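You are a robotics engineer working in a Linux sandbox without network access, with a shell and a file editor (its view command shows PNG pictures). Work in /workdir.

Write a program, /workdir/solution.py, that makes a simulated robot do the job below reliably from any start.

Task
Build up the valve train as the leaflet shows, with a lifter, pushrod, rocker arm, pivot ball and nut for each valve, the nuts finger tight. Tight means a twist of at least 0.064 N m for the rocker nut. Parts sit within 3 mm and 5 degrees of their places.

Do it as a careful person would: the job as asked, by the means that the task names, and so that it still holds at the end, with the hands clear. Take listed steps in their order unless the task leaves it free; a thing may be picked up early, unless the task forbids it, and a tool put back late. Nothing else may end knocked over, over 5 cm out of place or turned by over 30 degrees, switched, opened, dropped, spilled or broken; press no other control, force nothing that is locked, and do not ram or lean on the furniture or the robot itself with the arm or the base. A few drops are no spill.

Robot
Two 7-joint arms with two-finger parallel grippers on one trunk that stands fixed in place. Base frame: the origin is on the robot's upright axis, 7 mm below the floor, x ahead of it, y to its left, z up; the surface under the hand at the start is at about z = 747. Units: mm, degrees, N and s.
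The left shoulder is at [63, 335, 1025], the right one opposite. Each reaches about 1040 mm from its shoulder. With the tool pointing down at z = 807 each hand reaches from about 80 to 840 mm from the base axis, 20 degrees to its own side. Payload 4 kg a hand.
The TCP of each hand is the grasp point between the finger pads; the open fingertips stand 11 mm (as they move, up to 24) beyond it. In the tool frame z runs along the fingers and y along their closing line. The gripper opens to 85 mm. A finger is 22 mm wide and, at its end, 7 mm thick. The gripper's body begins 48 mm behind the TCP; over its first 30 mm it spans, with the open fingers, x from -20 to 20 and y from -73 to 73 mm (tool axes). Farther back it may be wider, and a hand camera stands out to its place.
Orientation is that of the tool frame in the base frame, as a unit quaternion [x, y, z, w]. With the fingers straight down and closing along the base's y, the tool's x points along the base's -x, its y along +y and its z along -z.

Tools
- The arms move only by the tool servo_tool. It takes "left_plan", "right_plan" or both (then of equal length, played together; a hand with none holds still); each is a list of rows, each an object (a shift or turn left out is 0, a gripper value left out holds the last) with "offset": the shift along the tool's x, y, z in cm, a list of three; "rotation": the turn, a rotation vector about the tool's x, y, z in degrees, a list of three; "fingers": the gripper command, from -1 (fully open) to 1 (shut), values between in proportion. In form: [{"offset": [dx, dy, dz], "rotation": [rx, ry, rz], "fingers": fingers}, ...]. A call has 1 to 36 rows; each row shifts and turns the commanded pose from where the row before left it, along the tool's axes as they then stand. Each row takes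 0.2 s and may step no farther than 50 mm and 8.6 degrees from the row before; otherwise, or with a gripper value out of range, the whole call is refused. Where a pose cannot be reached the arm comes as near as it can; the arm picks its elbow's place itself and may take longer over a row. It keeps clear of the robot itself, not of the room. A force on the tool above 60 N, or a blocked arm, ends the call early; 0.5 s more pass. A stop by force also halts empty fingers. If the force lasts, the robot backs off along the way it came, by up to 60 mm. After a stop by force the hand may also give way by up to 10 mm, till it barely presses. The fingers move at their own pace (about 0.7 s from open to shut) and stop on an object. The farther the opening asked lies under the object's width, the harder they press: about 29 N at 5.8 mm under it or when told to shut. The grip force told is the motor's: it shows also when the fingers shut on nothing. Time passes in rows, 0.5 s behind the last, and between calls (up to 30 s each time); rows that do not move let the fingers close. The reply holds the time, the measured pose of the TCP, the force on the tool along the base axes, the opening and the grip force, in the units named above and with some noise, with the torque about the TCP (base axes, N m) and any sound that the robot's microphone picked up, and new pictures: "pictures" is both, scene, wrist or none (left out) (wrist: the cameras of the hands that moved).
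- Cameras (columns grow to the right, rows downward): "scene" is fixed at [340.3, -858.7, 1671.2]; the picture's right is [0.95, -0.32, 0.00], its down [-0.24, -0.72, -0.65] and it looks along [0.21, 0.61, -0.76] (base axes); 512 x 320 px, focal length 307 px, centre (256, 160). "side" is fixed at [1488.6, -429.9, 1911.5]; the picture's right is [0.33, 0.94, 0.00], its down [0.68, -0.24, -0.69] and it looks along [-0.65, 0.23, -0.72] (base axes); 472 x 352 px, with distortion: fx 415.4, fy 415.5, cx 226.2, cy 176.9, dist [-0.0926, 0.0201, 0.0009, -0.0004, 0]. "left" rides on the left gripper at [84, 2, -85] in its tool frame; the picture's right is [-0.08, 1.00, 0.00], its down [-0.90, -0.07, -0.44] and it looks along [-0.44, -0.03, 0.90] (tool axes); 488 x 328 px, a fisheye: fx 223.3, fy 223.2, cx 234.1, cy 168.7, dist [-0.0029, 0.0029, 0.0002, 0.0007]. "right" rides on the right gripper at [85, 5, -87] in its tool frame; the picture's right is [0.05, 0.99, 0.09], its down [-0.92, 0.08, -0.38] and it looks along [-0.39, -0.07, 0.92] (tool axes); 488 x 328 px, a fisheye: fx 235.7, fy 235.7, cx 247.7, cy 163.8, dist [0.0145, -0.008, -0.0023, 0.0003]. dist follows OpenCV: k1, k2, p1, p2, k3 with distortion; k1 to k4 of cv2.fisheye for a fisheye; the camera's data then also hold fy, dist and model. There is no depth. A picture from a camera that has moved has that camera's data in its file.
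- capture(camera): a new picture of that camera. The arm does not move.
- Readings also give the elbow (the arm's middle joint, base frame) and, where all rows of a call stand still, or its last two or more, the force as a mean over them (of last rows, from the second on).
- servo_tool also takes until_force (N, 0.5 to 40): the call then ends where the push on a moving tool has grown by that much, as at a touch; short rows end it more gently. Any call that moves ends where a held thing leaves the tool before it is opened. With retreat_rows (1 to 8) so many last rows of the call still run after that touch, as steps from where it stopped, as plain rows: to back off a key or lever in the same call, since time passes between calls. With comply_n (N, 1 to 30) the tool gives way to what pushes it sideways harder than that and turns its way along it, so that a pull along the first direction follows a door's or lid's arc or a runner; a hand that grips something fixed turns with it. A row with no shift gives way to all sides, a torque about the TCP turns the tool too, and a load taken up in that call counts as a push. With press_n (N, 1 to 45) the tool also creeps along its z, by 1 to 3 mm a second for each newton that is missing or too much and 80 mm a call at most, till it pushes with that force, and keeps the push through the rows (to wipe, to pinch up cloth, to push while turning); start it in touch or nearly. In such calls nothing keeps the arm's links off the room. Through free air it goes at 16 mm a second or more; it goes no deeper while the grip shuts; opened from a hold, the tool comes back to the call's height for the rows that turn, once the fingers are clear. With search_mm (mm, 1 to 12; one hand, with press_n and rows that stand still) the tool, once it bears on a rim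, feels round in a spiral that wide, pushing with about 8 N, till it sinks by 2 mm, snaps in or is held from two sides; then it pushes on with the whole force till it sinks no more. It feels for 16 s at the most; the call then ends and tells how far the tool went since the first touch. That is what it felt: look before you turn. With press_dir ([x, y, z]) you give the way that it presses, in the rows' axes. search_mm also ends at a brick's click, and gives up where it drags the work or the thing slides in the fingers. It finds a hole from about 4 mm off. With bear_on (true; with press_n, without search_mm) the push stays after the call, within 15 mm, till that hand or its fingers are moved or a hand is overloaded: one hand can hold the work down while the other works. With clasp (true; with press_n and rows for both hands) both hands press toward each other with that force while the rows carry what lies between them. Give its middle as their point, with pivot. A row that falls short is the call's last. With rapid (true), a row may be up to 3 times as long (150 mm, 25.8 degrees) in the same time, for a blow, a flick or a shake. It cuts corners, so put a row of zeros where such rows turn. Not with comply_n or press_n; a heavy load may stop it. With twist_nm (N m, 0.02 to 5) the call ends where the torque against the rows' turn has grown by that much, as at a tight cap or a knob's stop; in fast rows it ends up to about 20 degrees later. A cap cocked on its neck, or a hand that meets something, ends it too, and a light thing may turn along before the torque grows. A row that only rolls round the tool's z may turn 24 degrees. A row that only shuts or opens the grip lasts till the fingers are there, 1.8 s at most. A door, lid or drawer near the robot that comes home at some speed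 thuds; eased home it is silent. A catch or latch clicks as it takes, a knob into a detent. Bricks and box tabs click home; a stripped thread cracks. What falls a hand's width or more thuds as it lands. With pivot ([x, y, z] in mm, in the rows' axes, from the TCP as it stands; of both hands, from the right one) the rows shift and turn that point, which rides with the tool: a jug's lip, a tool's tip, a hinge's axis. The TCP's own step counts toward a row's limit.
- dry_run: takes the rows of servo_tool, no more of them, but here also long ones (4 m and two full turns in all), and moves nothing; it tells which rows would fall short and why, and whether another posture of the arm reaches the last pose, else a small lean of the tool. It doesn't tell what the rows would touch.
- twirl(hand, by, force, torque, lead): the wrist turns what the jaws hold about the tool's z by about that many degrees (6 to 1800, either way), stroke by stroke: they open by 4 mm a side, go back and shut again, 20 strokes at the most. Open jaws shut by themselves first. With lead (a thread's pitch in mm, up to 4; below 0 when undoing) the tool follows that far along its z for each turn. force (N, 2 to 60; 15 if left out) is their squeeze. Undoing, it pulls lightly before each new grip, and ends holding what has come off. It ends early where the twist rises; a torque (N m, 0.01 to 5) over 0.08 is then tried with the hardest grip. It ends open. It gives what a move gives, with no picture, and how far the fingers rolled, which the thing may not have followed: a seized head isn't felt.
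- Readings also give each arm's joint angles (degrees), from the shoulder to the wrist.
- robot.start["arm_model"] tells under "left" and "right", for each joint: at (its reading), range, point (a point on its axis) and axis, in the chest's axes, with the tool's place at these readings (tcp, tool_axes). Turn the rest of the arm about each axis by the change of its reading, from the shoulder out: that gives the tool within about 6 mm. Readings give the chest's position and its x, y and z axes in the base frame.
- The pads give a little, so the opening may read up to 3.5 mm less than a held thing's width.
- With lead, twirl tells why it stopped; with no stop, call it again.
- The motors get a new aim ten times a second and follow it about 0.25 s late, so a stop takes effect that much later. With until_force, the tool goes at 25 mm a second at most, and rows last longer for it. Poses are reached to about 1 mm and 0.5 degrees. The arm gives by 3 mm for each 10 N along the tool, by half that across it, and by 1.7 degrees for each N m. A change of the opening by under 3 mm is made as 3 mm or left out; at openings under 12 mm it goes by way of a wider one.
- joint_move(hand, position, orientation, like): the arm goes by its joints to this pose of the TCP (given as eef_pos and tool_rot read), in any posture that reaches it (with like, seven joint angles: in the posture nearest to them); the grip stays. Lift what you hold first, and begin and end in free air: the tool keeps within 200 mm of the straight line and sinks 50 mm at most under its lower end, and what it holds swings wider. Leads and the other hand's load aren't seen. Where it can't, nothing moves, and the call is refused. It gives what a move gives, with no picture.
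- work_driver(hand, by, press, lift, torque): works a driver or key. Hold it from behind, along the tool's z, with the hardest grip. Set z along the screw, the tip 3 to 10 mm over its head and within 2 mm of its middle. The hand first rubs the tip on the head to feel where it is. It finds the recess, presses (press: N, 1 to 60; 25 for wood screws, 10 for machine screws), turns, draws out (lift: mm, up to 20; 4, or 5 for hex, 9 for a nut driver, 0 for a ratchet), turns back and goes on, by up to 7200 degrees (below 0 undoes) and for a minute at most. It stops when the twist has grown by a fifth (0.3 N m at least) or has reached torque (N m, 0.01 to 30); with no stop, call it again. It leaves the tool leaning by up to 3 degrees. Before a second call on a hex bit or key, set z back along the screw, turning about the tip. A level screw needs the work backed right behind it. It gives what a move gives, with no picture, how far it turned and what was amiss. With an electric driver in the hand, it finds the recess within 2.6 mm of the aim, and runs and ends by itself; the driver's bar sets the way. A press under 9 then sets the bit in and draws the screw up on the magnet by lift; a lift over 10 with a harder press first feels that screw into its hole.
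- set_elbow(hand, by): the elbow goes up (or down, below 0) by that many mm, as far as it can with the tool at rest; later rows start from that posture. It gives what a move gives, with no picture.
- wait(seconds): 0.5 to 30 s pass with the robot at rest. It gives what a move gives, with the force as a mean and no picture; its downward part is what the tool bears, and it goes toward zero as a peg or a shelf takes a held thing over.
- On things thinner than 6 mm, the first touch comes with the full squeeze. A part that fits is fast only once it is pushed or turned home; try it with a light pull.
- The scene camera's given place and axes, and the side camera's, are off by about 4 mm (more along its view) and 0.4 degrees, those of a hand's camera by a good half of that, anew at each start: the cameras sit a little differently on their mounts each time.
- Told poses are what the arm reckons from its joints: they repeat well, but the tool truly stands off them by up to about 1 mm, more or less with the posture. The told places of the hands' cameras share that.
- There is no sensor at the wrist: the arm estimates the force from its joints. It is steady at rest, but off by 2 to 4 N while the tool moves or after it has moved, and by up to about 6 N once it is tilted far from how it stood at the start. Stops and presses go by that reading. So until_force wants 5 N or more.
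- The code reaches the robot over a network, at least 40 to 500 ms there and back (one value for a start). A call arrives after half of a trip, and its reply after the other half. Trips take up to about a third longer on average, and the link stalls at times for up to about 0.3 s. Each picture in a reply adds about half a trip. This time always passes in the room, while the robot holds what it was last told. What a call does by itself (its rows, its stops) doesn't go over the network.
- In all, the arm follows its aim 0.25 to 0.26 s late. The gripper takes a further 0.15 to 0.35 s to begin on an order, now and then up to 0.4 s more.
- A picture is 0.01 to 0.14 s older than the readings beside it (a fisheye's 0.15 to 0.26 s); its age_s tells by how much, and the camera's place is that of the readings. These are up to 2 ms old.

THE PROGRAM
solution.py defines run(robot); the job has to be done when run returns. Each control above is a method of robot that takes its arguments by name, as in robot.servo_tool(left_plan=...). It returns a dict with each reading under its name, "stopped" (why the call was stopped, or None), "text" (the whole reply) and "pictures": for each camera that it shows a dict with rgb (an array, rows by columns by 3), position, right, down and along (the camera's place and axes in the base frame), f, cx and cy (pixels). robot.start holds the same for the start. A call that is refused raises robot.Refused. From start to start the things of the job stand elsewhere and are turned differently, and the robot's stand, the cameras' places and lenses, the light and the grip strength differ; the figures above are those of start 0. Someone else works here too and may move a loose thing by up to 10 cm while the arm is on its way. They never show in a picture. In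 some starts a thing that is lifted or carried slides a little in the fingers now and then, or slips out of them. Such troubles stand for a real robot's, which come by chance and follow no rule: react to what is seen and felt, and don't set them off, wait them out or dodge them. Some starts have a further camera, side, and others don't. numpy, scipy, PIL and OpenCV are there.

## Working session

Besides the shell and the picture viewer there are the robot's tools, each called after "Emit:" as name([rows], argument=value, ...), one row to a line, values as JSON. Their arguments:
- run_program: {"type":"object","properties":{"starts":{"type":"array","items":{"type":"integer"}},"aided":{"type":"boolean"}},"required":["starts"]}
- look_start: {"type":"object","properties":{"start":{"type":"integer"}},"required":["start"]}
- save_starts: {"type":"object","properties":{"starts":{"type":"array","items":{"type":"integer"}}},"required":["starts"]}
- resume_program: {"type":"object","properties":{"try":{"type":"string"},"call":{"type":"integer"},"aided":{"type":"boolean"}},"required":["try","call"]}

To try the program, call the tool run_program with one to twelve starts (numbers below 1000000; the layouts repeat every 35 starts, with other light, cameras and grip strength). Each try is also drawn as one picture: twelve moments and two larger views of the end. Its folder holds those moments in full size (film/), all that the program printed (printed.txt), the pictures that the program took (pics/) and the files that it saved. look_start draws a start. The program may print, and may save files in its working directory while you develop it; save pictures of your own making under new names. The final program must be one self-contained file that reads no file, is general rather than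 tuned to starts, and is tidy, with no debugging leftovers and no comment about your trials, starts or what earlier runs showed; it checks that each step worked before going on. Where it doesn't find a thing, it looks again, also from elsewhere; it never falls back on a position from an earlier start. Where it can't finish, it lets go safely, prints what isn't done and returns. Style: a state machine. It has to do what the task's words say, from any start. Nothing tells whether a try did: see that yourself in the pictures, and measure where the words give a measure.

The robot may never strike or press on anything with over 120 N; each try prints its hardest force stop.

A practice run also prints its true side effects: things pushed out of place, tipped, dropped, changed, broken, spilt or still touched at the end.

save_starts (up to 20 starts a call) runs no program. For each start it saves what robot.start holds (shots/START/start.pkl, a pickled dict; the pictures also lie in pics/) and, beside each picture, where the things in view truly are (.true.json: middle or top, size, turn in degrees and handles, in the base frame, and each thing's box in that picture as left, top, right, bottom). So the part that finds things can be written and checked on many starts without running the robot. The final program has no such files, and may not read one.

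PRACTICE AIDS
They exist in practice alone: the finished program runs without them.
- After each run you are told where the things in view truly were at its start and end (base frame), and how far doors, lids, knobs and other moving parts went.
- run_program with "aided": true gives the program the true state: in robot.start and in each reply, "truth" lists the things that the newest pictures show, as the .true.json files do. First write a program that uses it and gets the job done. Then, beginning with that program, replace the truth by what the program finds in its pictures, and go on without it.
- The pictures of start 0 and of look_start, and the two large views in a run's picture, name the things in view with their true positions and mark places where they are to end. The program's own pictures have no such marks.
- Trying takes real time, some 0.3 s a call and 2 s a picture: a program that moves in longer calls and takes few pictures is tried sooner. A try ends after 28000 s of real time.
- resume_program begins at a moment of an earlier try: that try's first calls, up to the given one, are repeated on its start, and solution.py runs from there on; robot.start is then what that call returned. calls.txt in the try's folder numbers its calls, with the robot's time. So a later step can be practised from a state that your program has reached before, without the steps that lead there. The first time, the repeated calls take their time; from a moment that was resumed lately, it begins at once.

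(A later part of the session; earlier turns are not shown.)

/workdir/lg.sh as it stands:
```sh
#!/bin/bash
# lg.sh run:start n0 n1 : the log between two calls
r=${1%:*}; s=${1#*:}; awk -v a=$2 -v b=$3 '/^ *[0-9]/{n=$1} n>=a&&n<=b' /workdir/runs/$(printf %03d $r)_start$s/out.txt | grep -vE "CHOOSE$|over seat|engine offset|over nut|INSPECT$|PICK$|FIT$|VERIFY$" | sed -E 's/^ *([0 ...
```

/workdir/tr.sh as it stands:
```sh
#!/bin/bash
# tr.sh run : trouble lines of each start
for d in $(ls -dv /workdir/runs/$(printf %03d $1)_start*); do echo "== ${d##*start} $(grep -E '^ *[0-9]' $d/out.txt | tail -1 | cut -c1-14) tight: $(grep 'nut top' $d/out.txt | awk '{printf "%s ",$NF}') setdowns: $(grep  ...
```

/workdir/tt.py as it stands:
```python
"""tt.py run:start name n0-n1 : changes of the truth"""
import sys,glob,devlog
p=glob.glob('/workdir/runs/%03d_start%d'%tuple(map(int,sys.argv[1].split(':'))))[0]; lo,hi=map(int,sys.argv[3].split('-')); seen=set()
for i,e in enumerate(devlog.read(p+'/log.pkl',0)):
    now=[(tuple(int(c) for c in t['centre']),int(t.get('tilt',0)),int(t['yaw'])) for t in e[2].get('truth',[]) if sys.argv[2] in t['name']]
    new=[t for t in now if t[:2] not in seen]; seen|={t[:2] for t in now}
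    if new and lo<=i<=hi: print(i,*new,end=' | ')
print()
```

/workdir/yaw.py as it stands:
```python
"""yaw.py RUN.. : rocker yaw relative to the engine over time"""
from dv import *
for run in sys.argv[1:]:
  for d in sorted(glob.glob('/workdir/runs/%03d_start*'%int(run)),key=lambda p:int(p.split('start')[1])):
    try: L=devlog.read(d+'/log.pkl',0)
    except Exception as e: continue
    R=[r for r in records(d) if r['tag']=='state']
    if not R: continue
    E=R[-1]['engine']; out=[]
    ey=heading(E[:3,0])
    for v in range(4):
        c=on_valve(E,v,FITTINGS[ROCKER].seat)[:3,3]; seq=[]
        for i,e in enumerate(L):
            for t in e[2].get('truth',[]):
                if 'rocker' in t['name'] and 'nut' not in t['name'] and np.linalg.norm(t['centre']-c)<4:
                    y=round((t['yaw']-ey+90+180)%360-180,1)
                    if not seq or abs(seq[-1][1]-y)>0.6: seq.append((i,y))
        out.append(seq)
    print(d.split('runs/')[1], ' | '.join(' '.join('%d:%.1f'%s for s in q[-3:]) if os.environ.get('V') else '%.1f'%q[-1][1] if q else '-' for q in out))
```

Emit:
run_program(starts=[59,60,61,62,63,64,65,66,67,68,69,70], aided=true)

```text
start 59: the program ran to its end; ended at 2740 s after 898 calls; force stops 0; side effects: none; picture: runs/030_start59/film.png
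truly, at the start (base frame, mm): hydraulic lifter middle [342.0, 0.0, 764.0], turned -172.0 degrees; pushrod middle [605.0, 152.0, 817.0], turned -87.0 degrees; pressed rocker arm middle [685.0, -374.0, 748.0], turned 61.0 degrees; pivot ball middle [294.0, -288.0, 745.0], turned -12.0 degrees; hydraulic lifter middle [413.0, 183.0, 764.0], turned 179.0 degrees; pushrod middle [608.0, 104.0, 817.0], turned -87.0 degrees; pressed rocker arm middle [550.0, -326.0, 756.0], turned -71.0 degrees; pivot ball middle [375.0, -309.0, 745.0], turned 110.0 degrees; hydraulic lifter middle [581.0, 22.0, 773.0], turned 46.0 degrees; pushrod middle [611.0, 55.0, 817.0], turned -87.0 degrees; pressed rocker arm middle [322.0, -382.0, 748.0], turned 113.0 degrees; pivot ball middle [364.0, -228.0, 745.0], turned -161.0 degrees; hydraulic lifter middle [331.0, 67.0, 764.0], turned -108.0 degrees; pushrod middle [614.0, 7.0, 817.0], turned -87.0 degrees; pressed rocker arm middle [336.0, -597.0, 748.0], turned 7.0 degrees; pivot ball middle [697.0, -597.0, 745.0], turned -134.0 degrees
truly, at the end (base frame, mm): hydraulic lifter middle [457.0, -270.0, 791.0], turned 95.0 degrees; pushrod middle [474.0, -269.0, 874.0], turned -115.0 degrees; pressed rocker arm middle [513.0, -159.0, 940.0], turned -87.0 degrees; pivot ball middle [512.0, -216.0, 940.0], turned -23.0 degrees; hydraulic lifter middle [451.0, -163.0, 791.0], turned 45.0 degrees; pushrod middle [468.0, -162.0, 874.0], turned -107.0 degrees; pressed rocker arm middle [518.0, -216.0, 940.0], turned -88.0 degrees; pivot ball middle [514.0, -267.0, 940.0], turned 168.0 degrees; hydraulic lifter middle [448.0, -112.0, 791.0], turned 33.0 degrees; pushrod middle [471.0, -218.0, 874.0], turned -119.0 degrees; pressed rocker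 arm middle [511.0, -108.0, 940.0], turned -87.0 degrees; pivot ball middle [509.0, -160.0, 940.0], turned 128.0 degrees; hydraulic lifter middle [454.0, -219.0, 791.0], turned 124.0 degrees; pushrod middle [465.0, -111.0, 874.0], turned -108.0 degrees; pressed rocker arm middle [521.0, -266.0, 940.0], turned -87.0 degrees; rocker nut middle [515.0, -266.0, 958.0], turned -139.0 degrees

start 60: the program ran to its end; ended at 2338 s after 816 calls; force stops 0; side effects: none; picture: runs/030_start60/film.png
truly, at the start (base frame, mm): hydraulic lifter middle [273.0, 149.0, 766.0], turned 159.0 degrees; pushrod middle [506.0, 386.0, 820.0], turned -105.0 degrees; pressed rocker arm middle [650.0, -58.0, 751.0], turned -50.0 degrees; pivot ball middle [358.0, -179.0, 757.0], turned 111.0 degrees; hydraulic lifter middle [336.0, 170.0, 766.0], turned 82.0 degrees; pushrod middle [493.0, 339.0, 820.0], turned -105.0 degrees; pressed rocker arm middle [286.0, -247.0, 751.0], turned -159.0 degrees; pivot ball middle [589.0, -133.0, 747.0], turned 38.0 degrees; hydraulic lifter middle [626.0, 336.0, 766.0], turned 149.0 degrees; pushrod middle [481.0, 291.0, 820.0], turned -105.0 degrees; pressed rocker arm middle [366.0, -443.0, 751.0], turned 150.0 degrees; pivot ball middle [385.0, -91.0, 755.0], turned -143.0 degrees; hydraulic lifter middle [546.0, 255.0, 766.0], turned -64.0 degrees; pushrod middle [469.0, 244.0, 820.0], turned -105.0 degrees; pressed rocker arm middle [524.0, -321.0, 761.0], turned 162.0 degrees; pivot ball middle [351.0, -125.0, 757.0], turned -36.0 degrees
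truly, at the end (base frame, mm):

start 61: the program ran to its end; ended at 2868 s after 1001 calls; force stops 0; side effects: none; picture: runs/030_start61/film.png
truly, at the start (base frame, mm): hydraulic lifter middle [480.0, 431.0, 762.0], turned -51.0 degrees; pushrod middle [555.0, 319.0, 817.0], turned -89.0 degrees; pressed rocker arm middle [432.0, -2.0, 747.0], turned -55.0 degrees; pivot ball middle [391.0, -317.0, 753.0], turned 48.0 degrees; hydraulic lifter middle [661.0, 451.0, 762.0], turned -58.0 degrees; pushrod middle [556.0, 269.0, 817.0], turned -89.0 degrees; pressed rocker arm middle [705.0, -358.0, 747.0], turned -3.0 degrees; pivot ball middle [411.0, -74.0, 743.0], turned -143.0 degrees; hydraulic lifter middle [515.0, 370.0, 762.0], turned -79.0 degrees; pushrod middle [557.0, 219.0, 817.0], turned -89.0 degrees; pressed rocker arm middle [748.0, -159.0, 747.0], turned 169.0 degrees; hydraulic lifter middle [656.0, 290.0, 762.0], turned -155.0 degrees; pushrod middle [559.0, 170.0, 817.0], turned -89.0 degrees; pressed rocker arm middle [528.0, -308.0, 757.0], turned 112.0 degrees; pivot ball middle [514.0, -134.0, 751.0], turned -10.0 degrees; rocker nut middle [543.0, -447.0, 746.0], turned 44.0 degrees
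truly, at the end (base frame, mm): hydraulic lifter middle [499.0, -38.0, 790.0], turned 125.0 degrees; pushrod middle [517.0, -89.0, 875.0], turned 35.0 degrees; pressed rocker arm middle [563.0, -37.0, 943.0], turned -90.0 degrees; pivot ball middle [557.0, 72.0, 942.0], turned -63.0 degrees; hydraulic lifter middle [499.0, -90.0, 790.0], turned 81.0 degrees; pushrod middle [515.0, 71.0, 875.0], turned -104.0 degrees; pressed rocker arm middle [562.0, 72.0, 943.0], turned -90.0 degrees; pivot ball middle [559.0, -89.0, 942.0], turned 65.0 degrees; hydraulic lifter middle [497.0, 71.0, 790.0], turned 14.0 degrees; pushrod middle [516.0, 19.0, 875.0], turned -105.0 degrees; pressed rocker arm middle [565.0, -89.0, 943.0], turned -90.0 degrees; hydraulic lifter middle [498.0, 19.0, 790.0], turned -32.0 degrees; pushrod middle [516.0, -38.0, 875.0], turned -102.0 degrees; pressed rocker arm middle [562.0, 20.0, 943.0], turned -90.0 degrees; pivot ball middle [558.0, 20.0, 942.0], turned -119.0 degrees; rocker nut middle [557.0, 71.0, 961.0], turned -160.0 degrees

start 62: the program ran to its end; ended at 5042 s after 2121 calls; force stops 0; side effects: none; picture: runs/030_start62/film.png
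truly, at the start (base frame, mm): hydraulic lifter middle [546.0, 298.0, 768.0], turned -101.0 degrees; pushrod middle [480.0, 325.0, 819.0], turned -95.0 degrees; pressed rocker arm middle [618.0, -94.0, 753.0], turned -133.0 degrees; pivot ball middle [270.0, 97.0, 750.0], turned 85.0 degrees; hydraulic lifter middle [310.0, 433.0, 768.0], turned 51.0 degrees; pushrod middle [475.0, 279.0, 819.0], turned -95.0 degrees; pressed rocker arm middle [374.0, -450.0, 753.0], turned -32.0 degrees; pivot ball middle [339.0, -146.0, 750.0], turned -82.0 degrees; hydraulic lifter middle [319.0, 254.0, 768.0], turned -165.0 degrees; pushrod middle [471.0, 233.0, 819.0], turned -95.0 degrees; pressed rocker arm middle [479.0, -447.0, 753.0], turned 12.0 degrees; pivot ball middle [286.0, -346.0, 750.0], turned 111.0 degrees; hydraulic lifter middle [534.0, 248.0, 768.0], turned 102.0 degrees; pushrod middle [467.0, 187.0, 819.0], turned -95.0 degrees; pressed rocker arm middle [435.0, -165.0, 762.0], turned 41.0 degrees; pivot ball middle [351.0, -343.0, 759.0], turned -128.0 degrees
truly, at the end (base frame, mm): hydraulic lifter middle [411.0, -34.0, 794.0], turned 35.0 degrees; pushrod middle [430.0, -81.0, 873.0], turned 78.0 degrees; pressed rocker arm middle [467.0, 71.0, 936.0], turned -87.0 degrees; hydraulic lifter middle [413.0, -82.0, 794.0], turned -98.0 degrees; pushrod middle [425.0, 20.0, 873.0], turned 93.0 degrees; pressed rocker arm middle [473.0, -79.0, 936.0], turned -87.0 degrees; pivot ball middle [464.0, 22.0, 936.0], turned 27.0 degrees; hydraulic lifter middle [409.0, 20.0, 794.0], turned 64.0 degrees; pushrod middle [423.0, 69.0, 873.0], turned -94.0 degrees; pressed rocker arm middle [470.0, 23.0, 936.0], turned -88.0 degrees; pivot ball middle [469.0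, -79.0, 936.0], turned 114.0 degrees; hydraulic lifter middle [406.0, 68.0, 794.0], turned -31.0 degrees; pushrod middle [428.0, -33.0, 873.0], turned -87.0 degrees; pressed rocker arm middle [472.0, -31.0, 936.0], turned -87.0 degrees; pivot ball middle [466.0, -32.0, 936.0], turned 169.0 degrees; rocker nut middle [282.0, -48.0, 752.0], turned -121.0 degrees

start 63: the program ran to its end; ended at 2276 s after 769 calls; force stops 0; side effects: none; picture: runs/030_start63/film.png
truly, at the start (base frame, mm): hydraulic lifter middle [593.0, 131.0, 761.0], turned 8.0 degrees; pushrod middle [484.0, 206.0, 821.0], turned -78.0 degrees; pressed rocker arm middle [621.0, -356.0, 745.0], turned -126.0 degrees; pivot ball middle [392.0, -364.0, 751.0], turned -154.0 degrees; hydraulic lifter middle [599.0, 43.0, 761.0], turned -64.0 degrees; pushrod middle [496.0, 153.0, 821.0], turned -78.0 degrees; pressed rocker arm middle [662.0, -471.0, 744.0], turned -50.0 degrees; pivot ball middle [601.0, -502.0, 744.0], turned 92.0 degrees; hydraulic lifter middle [446.0, -50.0, 770.0], turned -10.0 degrees; pushrod middle [507.0, 100.0, 821.0], turned -78.0 degrees; pressed rocker arm middle [330.0, -477.0, 745.0], turned -79.0 degrees; pivot ball middle [414.0, -468.0, 751.0], turned 107.0 degrees; hydraulic lifter middle [291.0, 151.0, 761.0], turned -107.0 degrees; pushrod middle [519.0, 48.0, 821.0], turned -78.0 degrees; pressed rocker arm middle [367.0, -516.0, 755.0], turned -91.0 degrees; pivot ball middle [440.0, -644.0, 740.0], turned -25.0 degrees
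truly, at the end (base frame, mm): hydraulic lifter middle [441.0, -214.0, 792.0], turned 124.0 degrees; pushrod middle [458.0, -96.0, 884.0], turned -108.0 degrees; pressed rocker arm middle [510.0, -94.0, 958.0], turned -89.0 degrees; pivot ball middle [506.0, -214.0, 957.0], turned -130.0 degrees; hydraulic lifter middle [439.0, -96.0, 792.0], turned 56.0 degrees; pushrod middle [459.0, -151.0, 884.0], turned -109.0 degrees; pressed rocker arm middle [512.0, -150.0, 958.0], turned -89.0 degrees; pivot ball middle [504.0, -95.0, 957.0], turned 44.0 degrees; hydraulic lifter middle [440.0, -152.0, 792.0], turned 81.0 degrees; pushrod middle [460.0, -214.0, 884.0], turned -107.0 degrees; pressed rocker arm middle [512.0, -213.0, 958.0], turned -90.0 degrees; pivot ball middle [506.0, -270.0, 957.0], turned 112.0 degrees; hydraulic lifter middle [442.0, -270.0, 792.0], turned 173.0 degrees; pushrod middle [461.0, -270.0, 884.0], turned -118.0 degrees; pressed rocker arm middle [513.0, -270.0, 958.0], turned -90.0 degrees; pivot ball middle [505.0, -151.0, 957.0], turned -21.0 degrees

start 64: the program ran to its end; ended at 2384 s after 786 calls; force stops 0; side effects: none; picture: runs/030_start64/film.png
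truly, at the start (base frame, mm): hydraulic lifter middle [545.0, 320.0, 765.0], turned -159.0 degrees; pushrod middle [622.0, 244.0, 809.0], turned -132.0 degrees; pressed rocker arm middle [439.0, -261.0, 746.0], turned -176.0 degrees; pivot ball middle [360.0, 11.0, 736.0], turned 122.0 degrees; hydraulic lifter middle [354.0, 67.0, 755.0], turned 141.0 degrees; pushrod middle [589.0, 208.0, 809.0], turned -132.0 degrees; pressed rocker arm middle [441.0, -521.0, 740.0], turned 33.0 degrees; pivot ball middle [357.0, -459.0, 746.0], turned 172.0 degrees; hydraulic lifter middle [429.0, 61.0, 763.0], turned 157.0 degrees; pushrod middle [556.0, 171.0, 809.0], turned -132.0 degrees; pressed rocker arm middle [547.0, -454.0, 750.0], turned -36.0 degrees; hydraulic lifter middle [420.0, 236.0, 755.0], turned 4.0 degrees; pushrod middle [523.0, 135.0, 809.0], turned -132.0 degrees; pressed rocker arm middle [283.0, -403.0, 740.0], turned 148.0 degrees; pivot ball middle [478.0, -423.0, 746.0], turned 73.0 degrees; rocker nut middle [290.0, -124.0, 739.0], turned -127.0 degrees
truly, at the end (base frame, mm): hydraulic lifter middle [444.0, -156.0, 783.0], turned 99.0 degrees; pushrod middle [465.0, -105.0, 866.0], turned 85.0 degrees; pressed rocker arm middle [514.0, -52.0, 933.0], turned -94.0 degrees; pivot ball middle [510.0, -52.0, 933.0], turned -45.0 degrees; hydraulic lifter middle [451.0, -48.0, 783.0], turned -11.0 degrees; pushrod middle [462.0, -157.0, 866.0], turned 90.0 degrees; pressed rocker arm middle [517.0, -2.0, 933.0], turned -94.0 degrees; pivot ball middle [503.0, -159.0, 933.0], turned -86.0 degrees; hydraulic lifter middle [455.0, 3.0, 783.0], turned -34.0 degrees; pushrod middle [469.0, -49.0, 866.0], turned -62.0 degrees; pressed rocker arm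 middle [509.0, -160.0, 933.0], turned -94.0 degrees; pivot ball middle [513.0, -1.0, 933.0], turned 146.0 degrees; hydraulic lifter middle [448.0, -105.0, 783.0], turned 168.0 degrees; pushrod middle [472.0, 1.0, 866.0], turned 115.0 degrees; pressed rocker arm middle [513.0, -109.0, 933.0], turned -94.0 degrees; pivot ball middle [506.0, -108.0, 933.0], turned 96.0 degrees

start 65: the program ran to its end; ended at 3092 s after 1063 calls; force stops 0; side effects: none; picture: runs/030_start65/film.png
truly, at the start (base frame, mm): hydraulic lifter middle [580.0, 223.0, 774.0], turned 104.0 degrees; pushrod middle [496.0, 255.0, 829.0], turned -71.0 degrees; pressed rocker arm middle [628.0, -256.0, 768.0], turned -127.0 degrees; pivot ball middle [449.0, -124.0, 755.0], turned -178.0 degrees; hydraulic lifter middle [398.0, 124.0, 774.0], turned -177.0 degrees; pushrod middle [512.0, 208.0, 829.0], turned -71.0 degrees; pressed rocker arm middle [510.0, -555.0, 759.0], turned -157.0 degrees; pivot ball middle [739.0, -349.0, 755.0], turned 99.0 degrees; hydraulic lifter middle [579.0, 49.0, 782.0], turned -164.0 degrees; pushrod middle [529.0, 161.0, 829.0], turned -71.0 degrees; pressed rocker arm middle [774.0, -410.0, 759.0], turned -51.0 degrees; pivot ball middle [522.0, -354.0, 765.0], turned 111.0 degrees; hydraulic lifter middle [595.0, 388.0, 774.0], turned -46.0 degrees; pushrod middle [545.0, 115.0, 829.0], turned -71.0 degrees; pressed rocker arm middle [602.0, -432.0, 768.0], turned 55.0 degrees; pivot ball middle [435.0, -271.0, 755.0], turned 152.0 degrees
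truly, at the end (base frame, mm): hydraulic lifter middle [550.0, -170.0, 802.0], turned 167.0 degrees; pushrod middle [558.0, -60.0, 886.0], turned -96.0 degrees; pressed rocker arm middle [606.0, -56.0, 954.0], turned -85.0 degrees; pivot ball middle [596.0, -6.0, 954.0], turned 27.0 degrees; hydraulic lifter middle [546.0, -119.0, 802.0], turned 45.0 degrees; pushrod middle [554.0, -9.0, 886.0], turned -87.0 degrees; pressed rocker arm middle [614.0, -165.0, 954.0], turned -85.0 degrees; pivot ball middle [605.0, -114.0, 954.0], turned -16.0 degrees; hydraulic lifter middle [536.0, -11.0, 802.0], turned -72.0 degrees; pushrod middle [563.0, -117.0, 887.0], turned -99.0 degrees; pressed rocker arm middle [611.0, -114.0, 954.0], turned -85.0 degrees; pivot ball middle [609.0, -165.0, 954.0], turned 17.0 degrees; hydraulic lifter middle [541.0, -62.0, 802.0], turned 25.0 degrees; pushrod middle [567.0, -169.0, 886.0], turned -101.0 degrees; pressed rocker arm middle [601.0, -5.0, 954.0], turned -85.0 degrees; pivot ball middle [599.0, -57.0, 954.0], turned 109.0 degrees

start 66: the program ran to its end; ended at 2293 s after 784 calls; force stops 0; side effects: none; picture: runs/030_start66/film.png
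truly, at the start (base frame, mm): hydraulic lifter middle [587.0, 144.0, 762.0], turned -76.0 degrees; pushrod middle [499.0, 278.0, 818.0], turned -90.0 degrees; pressed rocker arm middle [396.0, -561.0, 746.0], turned 105.0 degrees; pivot ball middle [340.0, -117.0, 743.0], turned 81.0 degrees; hydraulic lifter middle [653.0, 198.0, 762.0], turned 14.0 degrees; pushrod middle [499.0, 227.0, 818.0], turned -90.0 degrees; pressed rocker arm middle [405.0, -334.0, 756.0], turned 50.0 degrees; pivot ball middle [593.0, -296.0, 743.0], turned 5.0 degrees; hydraulic lifter middle [404.0, -111.0, 762.0], turned -92.0 degrees; pushrod middle [500.0, 176.0, 818.0], turned -90.0 degrees; pressed rocker arm middle [455.0, -269.0, 755.0], turned -69.0 degrees; pivot ball middle [624.0, -522.0, 743.0], turned -131.0 degrees; hydraulic lifter middle [382.0, 267.0, 773.0], turned -145.0 degrees; pushrod middle [500.0, 125.0, 818.0], turned -90.0 degrees; pressed rocker arm middle [582.0, -456.0, 756.0], turned -116.0 degrees; pivot ball middle [743.0, -259.0, 743.0], turned -2.0 degrees
truly, at the end (base frame, mm): hydraulic lifter middle [475.0, -82.0, 791.0], turned 53.0 degrees; pushrod middle [496.0, -30.0, 878.0], turned 121.0 degrees; pressed rocker arm middle [535.0, -198.0, 948.0], turned -93.0 degrees; pivot ball middle [536.0, -85.0, 947.0], turned 109.0 degrees; hydraulic lifter middle [471.0, -141.0, 791.0], turned -55.0 degrees; pushrod middle [493.0, -82.0, 878.0], turned 82.0 degrees; pressed rocker arm middle [543.0, -32.0, 948.0], turned -94.0 degrees; pivot ball middle [529.0, -198.0, 947.0], turned 107.0 degrees; hydraulic lifter middle [478.0, -29.0, 791.0], turned -105.0 degrees; pushrod middle [489.0, -142.0, 878.0], turned -111.0 degrees; pressed rocker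 arm middle [542.0, -86.0, 948.0], turned -94.0 degrees; pivot ball middle [538.0, -32.0, 947.0], turned -97.0 degrees; hydraulic lifter middle [468.0, -194.0, 791.0], turned 8.0 degrees; pushrod middle [486.0, -195.0, 878.0], turned 72.0 degrees; pressed rocker arm middle [539.0, -145.0, 948.0], turned -93.0 degrees; pivot ball middle [532.0, -144.0, 947.0], turned 18.0 degrees

start 67: the program ran to its end; ended at 3175 s after 1181 calls; force stops 0; side effects: none; picture: runs/030_start67/film.png
truly, at the start (base frame, mm): hydraulic lifter middle [502.0, 148.0, 781.0], turned -106.0 degrees; pushrod middle [575.0, 348.0, 829.0], turned -98.0 degrees; pressed rocker arm middle [598.0, 36.0, 762.0], turned -163.0 degrees; pivot ball middle [375.0, -30.0, 754.0], turned -41.0 degrees; hydraulic lifter middle [664.0, 42.0, 773.0], turned 109.0 degrees; pushrod middle [568.0, 298.0, 829.0], turned -98.0 degrees; pressed rocker arm middle [696.0, -282.0, 757.0], turned 14.0 degrees; pivot ball middle [558.0, -434.0, 754.0], turned -96.0 degrees; hydraulic lifter middle [284.0, -34.0, 773.0], turned 107.0 degrees; pushrod middle [561.0, 248.0, 829.0], turned -98.0 degrees; pressed rocker arm middle [371.0, -446.0, 757.0], turned -75.0 degrees; pivot ball middle [469.0, -179.0, 757.0], turned 3.0 degrees; hydraulic lifter middle [408.0, 435.0, 773.0], turned -120.0 degrees; pushrod middle [554.0, 198.0, 829.0], turned -98.0 degrees; pressed rocker arm middle [467.0, -231.0, 767.0], turned -59.0 degrees; pivot ball middle [559.0, -153.0, 754.0], turned 167.0 degrees
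truly, at the end (base frame, mm): hydraulic lifter middle [445.0, -31.0, 802.0], turned 0.0 degrees; pushrod middle [468.0, -82.0, 888.0], turned 81.0 degrees; pressed rocker arm middle [506.0, 33.0, 957.0], turned -84.0 degrees; pivot ball middle [510.0, -78.0, 956.0], turned -78.0 degrees; hydraulic lifter middle [440.0, 27.0, 802.0], turned -162.0 degrees; pushrod middle [463.0, -29.0, 888.0], turned 89.0 degrees; pressed rocker arm middle [500.0, 84.0, 957.0], turned -85.0 degrees; pivot ball middle [505.0, -26.0, 956.0], turned -71.0 degrees; hydraulic lifter middle [435.0, 79.0, 802.0], turned -100.0 degrees; pushrod middle [458.0, 28.0, 888.0], turned 90.0 degrees; pressed rocker arm middle [517.0, -77.0, 957.0], turned -84.0 degrees; pivot ball middle [500.0, 33.0, 956.0], turned -110.0 degrees; hydraulic lifter middle [450.0, -84.0, 802.0], turned -26.0 degrees; pushrod middle [453.0, 81.0, 888.0], turned 24.0 degrees; pressed rocker arm middle [512.0, -25.0, 957.0], turned -85.0 degrees; rocker nut middle [505.0, -26.0, 975.0], turned -129.0 degrees

start 68: the program ran to its end; ended at 2182 s after 774 calls; force stops 0; side effects: none; picture: runs/030_start68/film.png
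truly, at the start (base frame, mm): hydraulic lifter middle [367.0, 2.0, 769.0], turned -139.0 degrees; pushrod middle [602.0, 319.0, 822.0], turned -124.0 degrees; pressed rocker arm middle [647.0, -55.0, 753.0], turned -176.0 degrees; pivot ball middle [309.0, -308.0, 750.0], turned -8.0 degrees; hydraulic lifter middle [464.0, 89.0, 776.0], turned 20.0 degrees; pushrod middle [575.0, 278.0, 822.0], turned -124.0 degrees; pressed rocker arm middle [632.0, -269.0, 753.0], turned 131.0 degrees; pivot ball middle [416.0, -450.0, 750.0], turned 134.0 degrees; hydraulic lifter middle [456.0, 297.0, 778.0], turned -65.0 degrees; pushrod middle [547.0, 238.0, 822.0], turned -124.0 degrees; pressed rocker arm middle [335.0, -173.0, 753.0], turned 171.0 degrees; pivot ball middle [442.0, -235.0, 759.0], turned -137.0 degrees; hydraulic lifter middle [339.0, 175.0, 769.0], turned 129.0 degrees; pushrod middle [520.0, 198.0, 822.0], turned -124.0 degrees; pressed rocker arm middle [702.0, -160.0, 753.0], turned 97.0 degrees; pivot ball middle [685.0, -343.0, 750.0], turned 25.0 degrees
truly, at the end (base frame, mm): hydraulic lifter middle [461.0, -4.0, 796.0], turned -149.0 degrees; pushrod middle [481.0, 46.0, 879.0], turned 113.0 degrees; pressed rocker arm middle [521.0, -113.0, 946.0], turned -92.0 degrees; hydraulic lifter middle [458.0, -61.0, 796.0], turned 109.0 degrees; pushrod middle [474.0, -112.0, 879.0], turned 96.0 degrees; pressed rocker arm middle [526.0, 45.0, 946.0], turned -93.0 degrees; hydraulic lifter middle [463.0, 47.0, 796.0], turned -128.0 degrees; pushrod middle [476.0, -61.0, 879.0], turned 95.0 degrees; pressed rocker arm middle [525.0, -7.0, 946.0], turned -95.0 degrees; hydraulic lifter middle [456.0, -111.0, 796.0], turned 8.0 degrees; pushrod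 middle [479.0, -4.0, 879.0], turned 88.0 degrees; pressed rocker arm middle [521.0, -63.0, 946.0], turned -93.0 degrees; rocker nut middle [519.0, -7.0, 963.0], turned -179.0 degrees; rocker nut middle [515.0, -114.0, 963.0], turned -146.0 degrees; rocker nut middle [517.0, -63.0, 963.0], turned 169.0 degrees; rocker nut middle [522.0, 44.0, 963.0], turned -178.0 degrees

start 69: the program ran to its end; ended at 2393 s after 846 calls; force stops 0; side effects: none; picture: runs/030_start69/film.png
truly, at the start (base frame, mm): hydraulic lifter middle [439.0, 33.0, 771.0], turned -160.0 degrees; pushrod middle [514.0, 280.0, 822.0], turned -155.0 degrees; pressed rocker arm middle [378.0, 5.0, 751.0], turned 170.0 degrees; hydraulic lifter middle [614.0, 226.0, 763.0], turned -86.0 degrees; pushrod middle [521.0, 219.0, 822.0], turned -93.0 degrees; pressed rocker arm middle [498.0, -464.0, 756.0], turned -160.0 degrees; pivot ball middle [300.0, -150.0, 742.0], turned -125.0 degrees; hydraulic lifter middle [424.0, 378.0, 763.0], turned 64.0 degrees; pushrod middle [508.0, 165.0, 822.0], turned -103.0 degrees; pressed rocker arm middle [641.0, -223.0, 746.0], turned -28.0 degrees; pivot ball middle [315.0, -231.0, 742.0], turned 83.0 degrees; hydraulic lifter middle [547.0, 240.0, 774.0], turned -35.0 degrees; pushrod middle [515.0, 111.0, 822.0], turned -93.0 degrees; pressed rocker arm middle [251.0, -458.0, 746.0], turned 177.0 degrees; pivot ball middle [488.0, -252.0, 750.0], turned 100.0 degrees; rocker nut middle [564.0, -350.0, 744.0], turned -55.0 degrees
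truly, at the end (base frame, mm): hydraulic lifter middle [425.0, -15.0, 793.0], turned -58.0 degrees; pushrod middle [438.0, -136.0, 885.0], turned -90.0 degrees; pressed rocker arm middle [494.0, -19.0, 959.0], turned -93.0 degrees; hydraulic lifter middle [422.0, -72.0, 793.0], turned 7.0 degrees; pushrod middle [441.0, -73.0, 885.0], turned 85.0 degrees; pressed rocker arm middle [486.0, -194.0, 959.0], turned -93.0 degrees; pivot ball middle [483.0, -137.0, 959.0], turned -179.0 degrees; hydraulic lifter middle [415.0, -190.0, 793.0], turned -173.0 degrees; pushrod middle [434.0, -192.0, 885.0], turned 87.0 degrees; pressed rocker arm middle [492.0, -76.0, 959.0], turned -94.0 degrees; pivot ball middle [486.0, -75.0, 959.0], turned 154.0 degrees; hydraulic lifter middle [418.0, -135.0, 793.0], turned 111.0 degrees; pushrod middle [444.0, -17.0, 885.0], turned 12.0 degrees; pressed rocker arm middle [488.0, -138.0, 959.0], turned -93.0 degrees; pivot ball middle [480.0, -194.0, 959.0], turned -176.0 degrees; rocker nut middle [483.0, -138.0, 979.0], turned 176.0 degrees

start 70: the program ran to its end; ended at 2259 s after 836 calls; force stops 0; side effects: none; picture: runs/030_start70/film.png
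truly, at the start (base frame, mm): hydraulic lifter middle [613.0, 186.0, 782.0], turned -143.0 degrees; pushrod middle [677.0, 194.0, 827.0], turned -115.0 degrees; pressed rocker arm middle [465.0, -450.0, 757.0], turned -131.0 degrees; pivot ball middle [438.0, -352.0, 753.0], turned 163.0 degrees; hydraulic lifter middle [486.0, -66.0, 772.0], turned -49.0 degrees; pushrod middle [656.0, 149.0, 827.0], turned -115.0 degrees; pressed rocker arm middle [425.0, -227.0, 756.0], turned -39.0 degrees; pivot ball middle [481.0, -587.0, 753.0], turned -159.0 degrees; hydraulic lifter middle [681.0, 291.0, 772.0], turned 44.0 degrees; pushrod middle [635.0, 104.0, 827.0], turned -115.0 degrees; pressed rocker arm middle [622.0, -609.0, 756.0], turned -109.0 degrees; pivot ball middle [705.0, -620.0, 753.0], turned 98.0 degrees; hydraulic lifter middle [546.0, 312.0, 772.0], turned -84.0 degrees; pushrod middle [614.0, 59.0, 827.0], turned -115.0 degrees; pressed rocker arm middle [835.0, -436.0, 756.0], turned -11.0 degrees; rocker nut middle [605.0, -348.0, 765.0], turned -137.0 degrees
truly, at the end (base frame, mm):
```

```bash
cd /workdir && python ok.py 30; python yaw.py 30; ./tr.sh 30 90 | grep -v "fell short: stopped" | head -70
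```

```text
59 worst 1.7 OK slips
60 worst 1.6 OK slips
61 worst 1.3 OK slips 203:[  4 330 195] 451:[ -29 -296  192]
62 worst 1.6 ['pivot ball3 unseen'] slips 229:[-87 188 196] 1272:[-94  84 207]
63 worst 1.5 OK slips
64 worst 2.6 OK slips
65 worst 1.3 OK slips 104:[ 22 306 278] 664:[-88  13 225]
66 worst 1.7 OK slips
67 worst 2.1 OK slips 430:[-93 133 275] 1066:[ 173 -103  131]
68 worst 1.8 OK slips
69 worst 1.9 OK slips
70 worst 1.9 OK slips
030_start59 -0.2 | -1.2 | -0.2 | -0.2
030_start60 0.3 | -0.7 | 0.3 | -0.7
030_start61 -0.5 | -0.5 | -0.5 | -0.5
030_start62 0.6 | 0.6 | -0.4 | 0.6
030_start63 -0.8 | -0.8 | 0.2 | 0.2
030_start64 -0.1 | -0.1 | -0.1 | -0.1
030_start65 0.3 | 0.3 | 0.3 | 0.3
030_start66 0.5 | 0.5 | -0.5 | -0.5
030_start67 0.6 | -0.4 | 0.6 | -0.4
030_start68 0.6 | -0.4 | -2.4 | -0.4
030_start69 0.3 | 0.3 | -0.7 | 0.3
030_start70 -0.3 | -0.3 | -0.3 | -0.3
== 59  895 2731 106  tight: -0.7 -0.7 -0.7 -0.9  setdowns: 2
== 60  812 2329  87  tight: 0.1 -0.1 -0.2 -1.4  setdowns: 1
   512 FIT: the pivot ball has turned in the fingers
   606 PICK: the fingers stand 0 mm apart on a part 18 mm wide
== 61  998 2861 199  tight: -0.5 -0.6 -0.6 -0.7  setdowns: 1
   678 INSPECT: no way to take the pivot ball
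   746 FIT: no free way for the right hand
== 62 2117 5032 634  tight:  setdowns: 1
   491 PICK: the fingers stand 0 mm apart on a part 7 mm wide
   988 PICK: the pushrod is no longer where it was
   1019 FIT: the pushrod does not show in the fingers as it was taken
   ND  1 x pivot ball not put on 4 x nut not put on
== 63  765 2268  78  tight: -0.4 -0.5 -0.4 -0.3  setdowns: 0
== 64  782 2376  87  tight: -0.7 -1.0 -0.7 -0.5  setdowns: 1
== 65 1059 3083 162  tight: -0.6 -0.6 -0.5 -0.4  setdowns: 1
== 66  780 2286  78  tight: -0.8 -0.6 -0.4 -0.6  setdowns: 1
== 67 1177 3168 154  tight: -0.4 0.2 0.2 0.2  setdowns: 3
   326 FIT: the pushrod's foot missed the lifter's cup
   347 FIT: the pushrod's foot missed the lifter's cup
   368 FIT: the pushrod's foot missed the lifter's cup
   389 FIT: the pushrod's foot missed the lifter's cup
== 68  770 2175 112  tight: -0.2 -0.3 -0.3 -0.2  setdowns: 1
   402 FIT: no free way for the right hand
   404 FIT: no free way for the right hand
   406 FIT: no free way for the right hand
   408 FIT: no free way for the right hand
== 69  842 2385 139  tight: -0.8 -0.5 -0.8 -0.6  setdowns: 1
   518 PICK: the pivot ball is no longer where it was
== 70  832 2252 107  tight: -0.9 7.1 -1.0 -0.6 -0.9  setdowns: 2
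   357 PICK: the rocker arm is no longer where it was
   684 TIGHTEN: the nut is not down and tight
```

```bash
cd /workdir && python tt.py 30:62 ball 1200-2200; ./lg.sh 30:62 1255 1345 150 | head -30
```

```text
1202 ((351, -345, 759), 1, -127) | 1203 ((351, -346, 768), 1, -127) | 1204 ((352, -336, 807), 1, -127) | 1205 ((587, -151, 780), 1, 154) | 1207 ((586, -151, 900), 1, 154) | 1208 ((477, -30, 1009), 1, 154) | 1209 ((466, -31, 970), 1, 154) | 1211 ((467, -32, 971), 2, 157) | 1212 ((466, -31, 971), 2, 156) | 1213 ((467, -31, 953), 2, 156) | 1214 ((466, -32, 936), 1, 169) | 1236 ((339, -147, 759), 0, -89) | 1237 ((339, -148, 809), 0, -89) | 1238 ((344, -27, 808), 0, 24) | 1239 ((344, -28, 780), 0, 25) | 1240 ((344, -27, 900), 0, 25) | 1241 ((454, 22, 1009), 1, 25) | 1242 ((464, 23, 971), 0, 25) | 1244 ((464, 23, 971), 1, 25) | 1245 ((464, 22, 953), 2, 25) | 1246 ((464, 22, 936), 1, 27) | 1266 ((270, 98, 750), 0, 83) | 1267 ((270, 96, 758), 0, 83) | 1268 ((260, 94, 797), 0, 83) | 1269 ((332, 70, 780), 0, 69) | 1270 ((331, 71, 781), 0, 70) | 1271 ((331, 70, 901), 0, 69) | 1272 ((173, 97, 611), 24, -130) | 1273 ((174, -37, 51), 0, 133) | 
1258 hover [0.7 0.2 0. ] 1.04
1263 touch -0.4 -0.2 False
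1266 gap 16.5 of 17.9 [-0.1 2.3 3.4]
FIT: the right hand fell short: stopped (right hand): the held thing left the tool; the commanded pose is now the measured one
1272 RECOVER
1275 SURVEY
1327 found [('piv', 0.38), ('piv', 0.38), ('piv', 0.38), ('piv', 0.37), ('piv', 0.37), ('piv', 0.33)] 10
1327 RECOUNT
1334 seated 0.67 [ 0.5 -0.3 0.3] [0. 0.1 0. ]
1336 seated 0.75 [ 0. -0.6 -0.1] [0.1 0. 0. ]
1339 seated 0.66 [ 0.8 -0.1 0.4] [-0. 0.1 0.1]
1342 seated 0.13 [ 0.1 -0.7 -0.2] [ 0. -0. -0.1]
1345 seated 0.09 [ 0.1 -0.3 0.1] [ 0. -0. -0.1]
```

View /workdir/runs/030_start62/film.png

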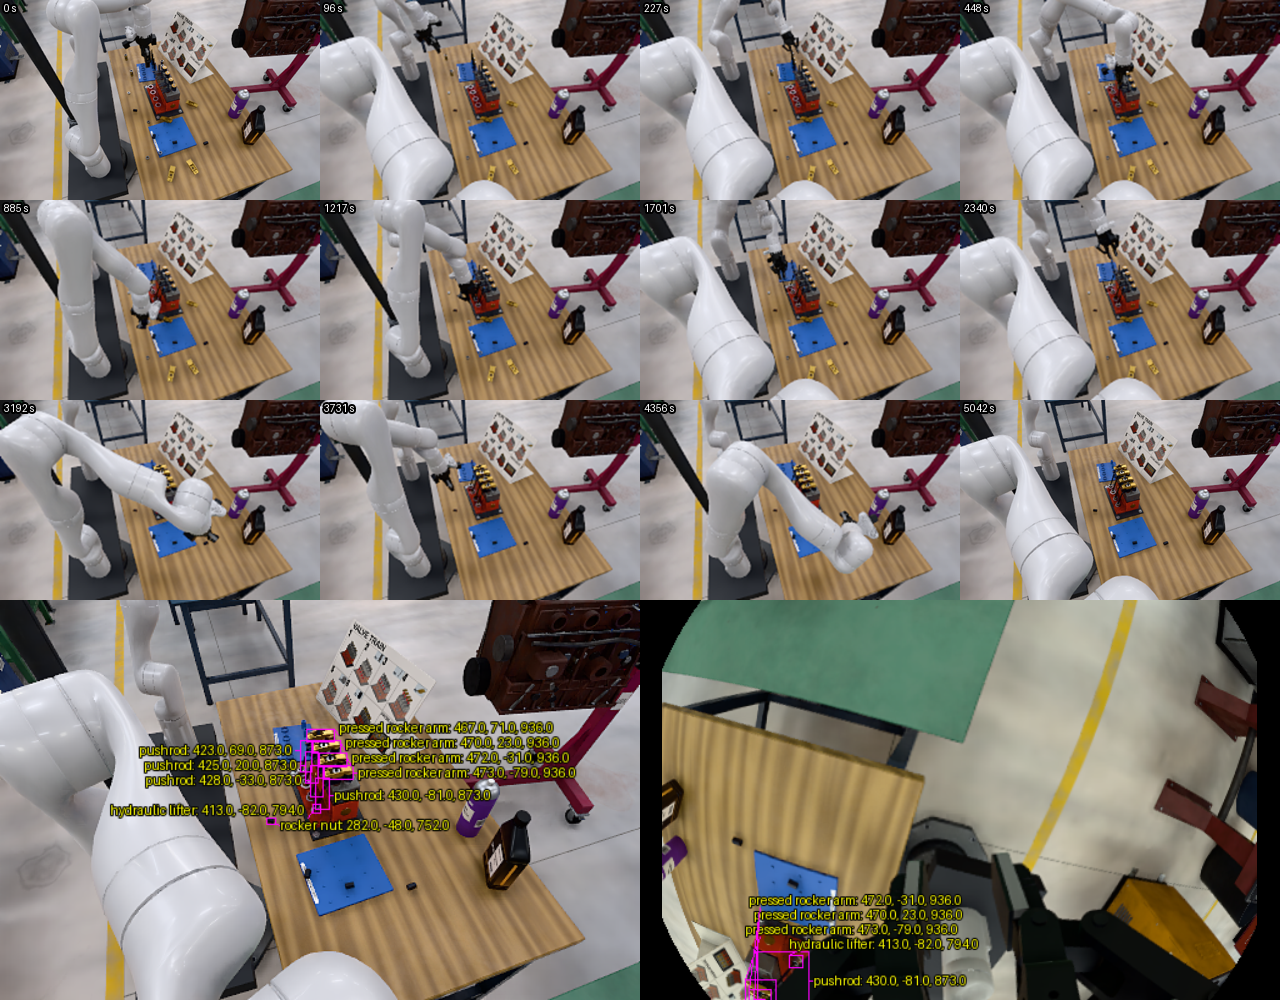

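```bash
cd /workdir && cat t64.py | head -5; python t64.py 22 24 26 27 28 30 | cut -c1-95 | sed 's/  */ /g' | head -90
```

```text
"""slips: kind, height of fall, motion, how far the part went"""
from dv import *
for d in sorted(sum((glob.glob('/workdir/runs/%03d_start*'%int(a)) for a in sys.argv[1:]),[])):
    if not os.path.exists(d+'/shots.pkl'): continue
    L=devlog.read(d+'/log.pkl',0); R=[r for r in records(d) if r['tag']=='state']
022:14 118 lifter servo moved [11 -9 38] 1.5s at [-181 214 92] -> (array([-180, 257, 1
022:14 581 pivot b joint moved [-132 -31 -51] 5.7s at [-141 -192 64] -> (array([-113, -15
022:18 221 pushrod servo moved [ 0 0 36] 1.5s at [ 46 329 182] -> None
022:18 669 pivot b servo moved [ 0 0 63] 1.3s at [ 38 -210 117] -> (array([ 41, -210, 1
022:18 899 nut servo moved [ 1 0 122] 1.9s at [ -97 -472 142] -> None
022:24 151 lifter servo moved [ 0 0 30] 1.3s at [-158 197 79] -> (array([-173, 163, 1
022:30 221 pushrod joint moved [ -40 -123 25] 1.7s at [-108 183 233] -> (array([-120, 15
024:17 278 pushrod servo moved [-2 0 44] 1.4s at [-50 190 191] -> None
024:21 228 pushrod joint moved [-112 -114 39] 2.8s at [-198 194 251] -> (array([-174, 11
024:26 554 pivot b joint moved [16 98 0] 3.3s at [-119 -150 51] -> (array([ -85, -167, 
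024:7 395 rocker servo moved [0 0 1] 2.0s at [ 207 -117 10] -> (array([ 7, 32, 219]), 2
026:28 262 pushrod servo moved [ 0 0 30] 1.5s at [ 9 284 225] -> (array([ 89, 305, 11]), 8
026:29 162 lifter servo moved [ 59 -4 -68] 1.8s at [-59 79 109] -> (array([-117, 196, 1
026:29 474 rocker servo moved [ 0 0 40] 1.3s at [ 62 -374 69] -> (array([ 65, -371, 1
026:31 223 pushrod servo moved [ 0 0 30] 1.3s at [-52 342 213] -> (array([-50, 308, 101]), 3
026:32 72 lifter servo moved [ 0 -1 150] 2.4s at [-54 438 200] -> (array([-42, 554, 11])
026:32 73 lifter servo moved [0 0 0] 0.6s at [-54 438 200] -> (array([-42, 554, 11]), 116)
026:32 324 pushrod joint moved [-118 -119 10] 2.6s at [-22 229 221] -> (array([-53, 175, 1
026:32 703 pushrod servo moved [-1 0 22] 1.0s at [-26 222 47] -> None
026:33 72 lifter servo moved [-1 0 30] 1.3s at [-76 329 89] -> (array([-77, 329, 34]), 1
026:33 438 rocker joint moved [-12 122 51] 3.2s at [ 108 -105 190] -> (array([ 105, -117, 
026:35 255 pushrod servo moved [ 1 -1 42] 1.9s at [ 29 263 180] -> None
026:35 628 pivot b servo moved [ 0 0 31] 1.4s at [-154 -419 49] -> (array([-143, -435, 
026:35 964 nut servo moved [-1 1 48] 1.2s at [-185 8 71] -> None
026:37 289 pushrod servo moved [ 1 0 39] 2.0s at [-50 203 169] -> None
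026:37 447 rocker servo moved [ -1 1 120] 2.2s at [ 59 -330 149] -> (array([ 61, -326, 
026:37 570 rocker servo moved [ -1 -16 98] 2.4s at [134 -28 115] -> (array([106, -22, 9])
026:40 134 lifter servo moved [ 0 0 79] 1.4s at [-145 191 132] -> (array([-123, 133, 1
026:44 80 lifter joint moved [ 1 -201 -6] 3.5s at [ 85 209 300] -> (array([99, 87, 12])
026:44 780 nut servo moved [ 0 1 54] 1.2s at [ 47 -377 85] -> None
026:44 973 nut servo moved [ 0 0 80] 1.5s at [-156 -313 110] -> None
026:45 536 pivot b joint moved [ 6 62 0] 2.5s at [-107 -221 50] -> (array([-103, -152, 
027:32 225 pushrod servo moved [ 1 0 41] 1.4s at [ 95 288 180] -> None
027:42 108 lifter joint moved [ 2 -28 4] 2.4s at [-146 152 124] -> (array([-103, 171, 
027:42 412 pushrod servo moved [ 0 0 44] 2.1s at [ 32 322 190] -> (array([ 36, 323, 85]), 4
027:42 718 pivot b joint moved [0 0 0] 1.0s at [ 71 -295 69] -> (array([ 41, -296, 16])
027:42 903 pivot b servo moved [ 0 0 77] 1.9s at [ -78 -522 103] -> (array([ -68, -501, 
027:43 435 pivot b servo moved [ 0 0 40] 1.1s at [-136 -465 58] -> None
027:43 576 pivot b joint moved [ -9 11 -14] 1.7s at [-172 -475 194] -> (array([-149, -537, 
027:47 84 lifter servo moved [ 0 -1 74] 1.8s at [ 92 234 124] -> (array([ 92, 235, 25]), 0
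027:47 294 lifter joint moved [ -11 -106 18] 1.8s at [-66 318 129] -> (array([-273, 378, 
028:41 265 pushrod servo moved [ 0 1 38] 1.8s at [ 31 271 184] -> None
028:41 683 nut servo moved [-59 -5 60] 2.5s at [-123 486 79] -> None
028:47 277 pushrod joint moved [ -7 -3 130] 1.6s at [ -3 190 362] -> (array([-31, 195, 14])
028:52 710 nut servo moved [ 3 0 24] 2.0s at [-17 42 261] -> (array([ 1, 87, 240]), 4
028:54 72 lifter servo moved [-3 10 39] 1.5s at [-168 308 87] -> (array([-203, 292, 1
028:54 296 lifter joint moved [-9 8 -1] 1.8s at [153 20 326] -> (array([136, -81, 10]), 1
028:57 201 pushrod servo moved [ 2 0 32] 1.2s at [-69 360 164] -> None
028:57 344 pushrod servo moved [ 0 2 -30] 1.1s at [-43 158 153] -> (array([ 29, 167, 4])
028:57 838 nut servo moved [-4 1 91] 1.8s at [ 96 -248 110] -> None
028:58 71 lifter servo moved [ 0 0 70] 1.8s at [ 67 397 119] -> (array([ 28, 405, 10]), 3
028:58 266 lifter servo moved [ 1 1 62] 1.3s at [-177 278 110] -> (array([-176, 278, 2
028:58 455 pushrod joint moved [-41 -4 -6] 2.7s at [ 2 284 175] -> (array([-25, 320, 21])
028:58 709 rocker servo moved [ 0 1 122] 1.8s at [ -66 -151 144] -> (array([ -34, -171, 
028:58 858 pivot b joint moved [-25 77 91] 1.5s at [ 32 -120 221] -> (array([ 19, -134, 
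028:58 958 pivot b joint moved [ 71 57 -13] 1.5s at [-102 -191 44] -> (array([-118, -213, 
028:58 1305 nut servo moved [ -1 0 171] 2.3s at [ 57 -382 199] -> None
030:61 203 pushrod servo moved [ 1 1 41] 1.5s at [ 2 329 178] -> (array([ -1, 330, 80]), 3
030:61 451 rocker servo moved [ -1 1 142] 2.2s at [ -30 -297 175] -> (array([ -35, -297, 
030:62 229 pushrod joint moved [-106 -99 0] 3.9s at [-87 187 179] -> (array([-81, 123, 1
030:62 1272 pivot b joint moved [38 5 30] 1.3s at [-90 84 191] -> (array([-293, -21, -694])
030:65 104 lifter joint moved [ 19 -2 142] 1.7s at [ 25 303 262] -> (array([-34, 433, 11])
030:65 664 pivot b joint moved [65 45 38] 2.3s at [-88 13 208] -> (array([-127, 39, 10])
030:67 430 pushrod servo moved [ -1 1 115] 1.7s at [-78 137 269] -> (array([-38, 221, 15])
030:67 1066 nut servo moved [ 0 0 96] 1.6s at [ 178 -101 115] -> None
```

```bash
cd /workdir && ./lg.sh 30:67 290 350 130 | head -34; python tt.py 30:67 pushrod 296-330
```

```text
292 inspect pushrod [555. 198.3 827.9] 0.93 [(([-0.1, -0.4, -0. ]), 0.99)]
292 plan l c2 p-5 r0 w8 o16 v3
298 hover [-0.1 -0. -0. ] 0.78
300 touch 120.9 0.0 False
302 gap 7.9 of 7.9 [-1.3 -2.5 -0.4]
310 in hand [0. 0.] 0.0 0.61
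314 foot True [ 0.2 -0.8 6. ] [ 0.9 -2.5 1. ]
317 foot True [-7.3 -1.8 12.7] [ 0.2 -1.9 0.5]
320 foot True [ 7. 2.4 13. ] [-1.1 -0.6 2.1]
323 foot True [-12.8 -4.8 -4.3] [-2.4 -2.9 0.1]
326 foot True [13.2 4.2 -4. ] [-1.7 -2.5 0.4]
FIT: the pushrod's foot missed the lifter's cup
328 RECOVER
332 in hand [0. 0.] 0.0 0.45
335 foot True [ 0.3 0.1 13.4] [-0.5 -0.3 0.1]
338 foot True [-6.6 -2.1 6.2] [-2.4 -1.1 0.1]
341 foot True [ 6.7 1.4 -3.6] [ 1.1 -0.4 -0.3]
344 foot True [-12.6 -4.5 12.6] [-2. -2. 1.2]
347 foot True [12.7 4.3 -4.3] [-0.9 -2.8 -0.9]
FIT: the pushrod's foot missed the lifter's cup
349 RECOVER
303 ((554, 199, 864), 1, -95) | 304 ((558, 201, 904), 1, -95) | 305 ((418, 134, 852), 3, 80) | 306 ((417, 134, 841), 3, 80) | 307 ((416, 133, 882), 3, 80) | 308 ((440, 77, 994), 3, 80) | 309 ((440, 78, 904), 3, 80) | 311 ((441, 78, 905), 3, 80) | 312 ((439, 80, 904), 3, 80) | 313 ((440, 79, 890), 4, 81) | 314 ((439, 79, 890), 4, 81) | 315 ((432, 78, 904), 4, 81) | 316 ((433, 78, 897), 4, 81) | 318 ((446, 82, 904), 4, 81) | 319 ((447, 83, 897), 4, 81) | 320 ((446, 83, 897), 4, 82) | 321 ((426, 75, 904), 4, 82) | 322 ((426, 75, 880), 5, 82) | 324 ((451, 85, 905), 5, 83) | 325 ((453, 84, 880), 4, 83) | 328 ((443, 81, 904), 2, 87) | 330 ((443, 81, 935), 2, 87) | 
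```

```bash
cd /workdir && ./lg.sh 30:68 383 440 130 | head -30; echo; ./lg.sh 30:70 660 700 150 | head -24
```

```text
383 seated 1.25 [ 0.1 0.5 -0.2] [-0.1 0.1 -0.4]
390 inspect rocker arm [646.8 -54.6 752.4] 0.98 [(([ 0.5, -0.3, 0. ]), 1.17)]
390 plan r c60 p+25 r0 w25 o6 v0
394 hover [ 0.1 -0.5 0. ] 1.24
399 touch -0.8 -0.4 False
401 gap 25.2 of 25.5 [-1.5 1.3 3.9]
FIT: no free way for the right hand
402 RECOVER
FIT: no free way for the right hand
404 RECOVER
FIT: no free way for the right hand
406 RECOVER
FIT: no free way for the right hand
408 RECOVER
410 SET_DOWN
427 inspect rocker arm [334.6 2.3 753.8] 0.70 [(([ 0.1, 1.7, -1.4]), 1.21)]
427 plan r c0 p+0 r0 w25 o15 v0
432 hover [-0.3 0.3 0. ] 1.43
434 touch 3.0 0.0 False
436 gap 25.2 of 25.5 [-0.3 0.3 -0.1]

663 in hand [-0.6 0. ] 0.0 0.57
665 lowered [-0. 0.2 0.9] [-0.7 1.4 5.7]
668 seated 0.78 [-0.6 0.7 -0.7] [-0.3 -0.3 44.7]
668 TIGHTEN
668 lean 0 right
680 twirl 9.0 [0.2 0.9 0.9] [ 15. 39. -2. 59. 1. 82. -100.] the twist at the wrist rose to the torque asked for
684 nut top 7.1
TIGHTEN: the nut is not down and tight
685 RECOVER
686 TIGHTEN
686 lean 0 right
693 twirl 720.0 [ 0.6 0.6 -2.2] [ 26. 40. -25. 60. 16. 84. 92.] None
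694 twirl 720.0 [ 0.9 0.5 -5.8] [ 23. 40. -20. 59. 13. 84. 94.] None
695 twirl 495.0 [ 1. -0. -9.1] [14. 40. -0. 58. 1. 82. 18.] the twist at the wrist rose to the torque asked for
699 nut top -1.0
```

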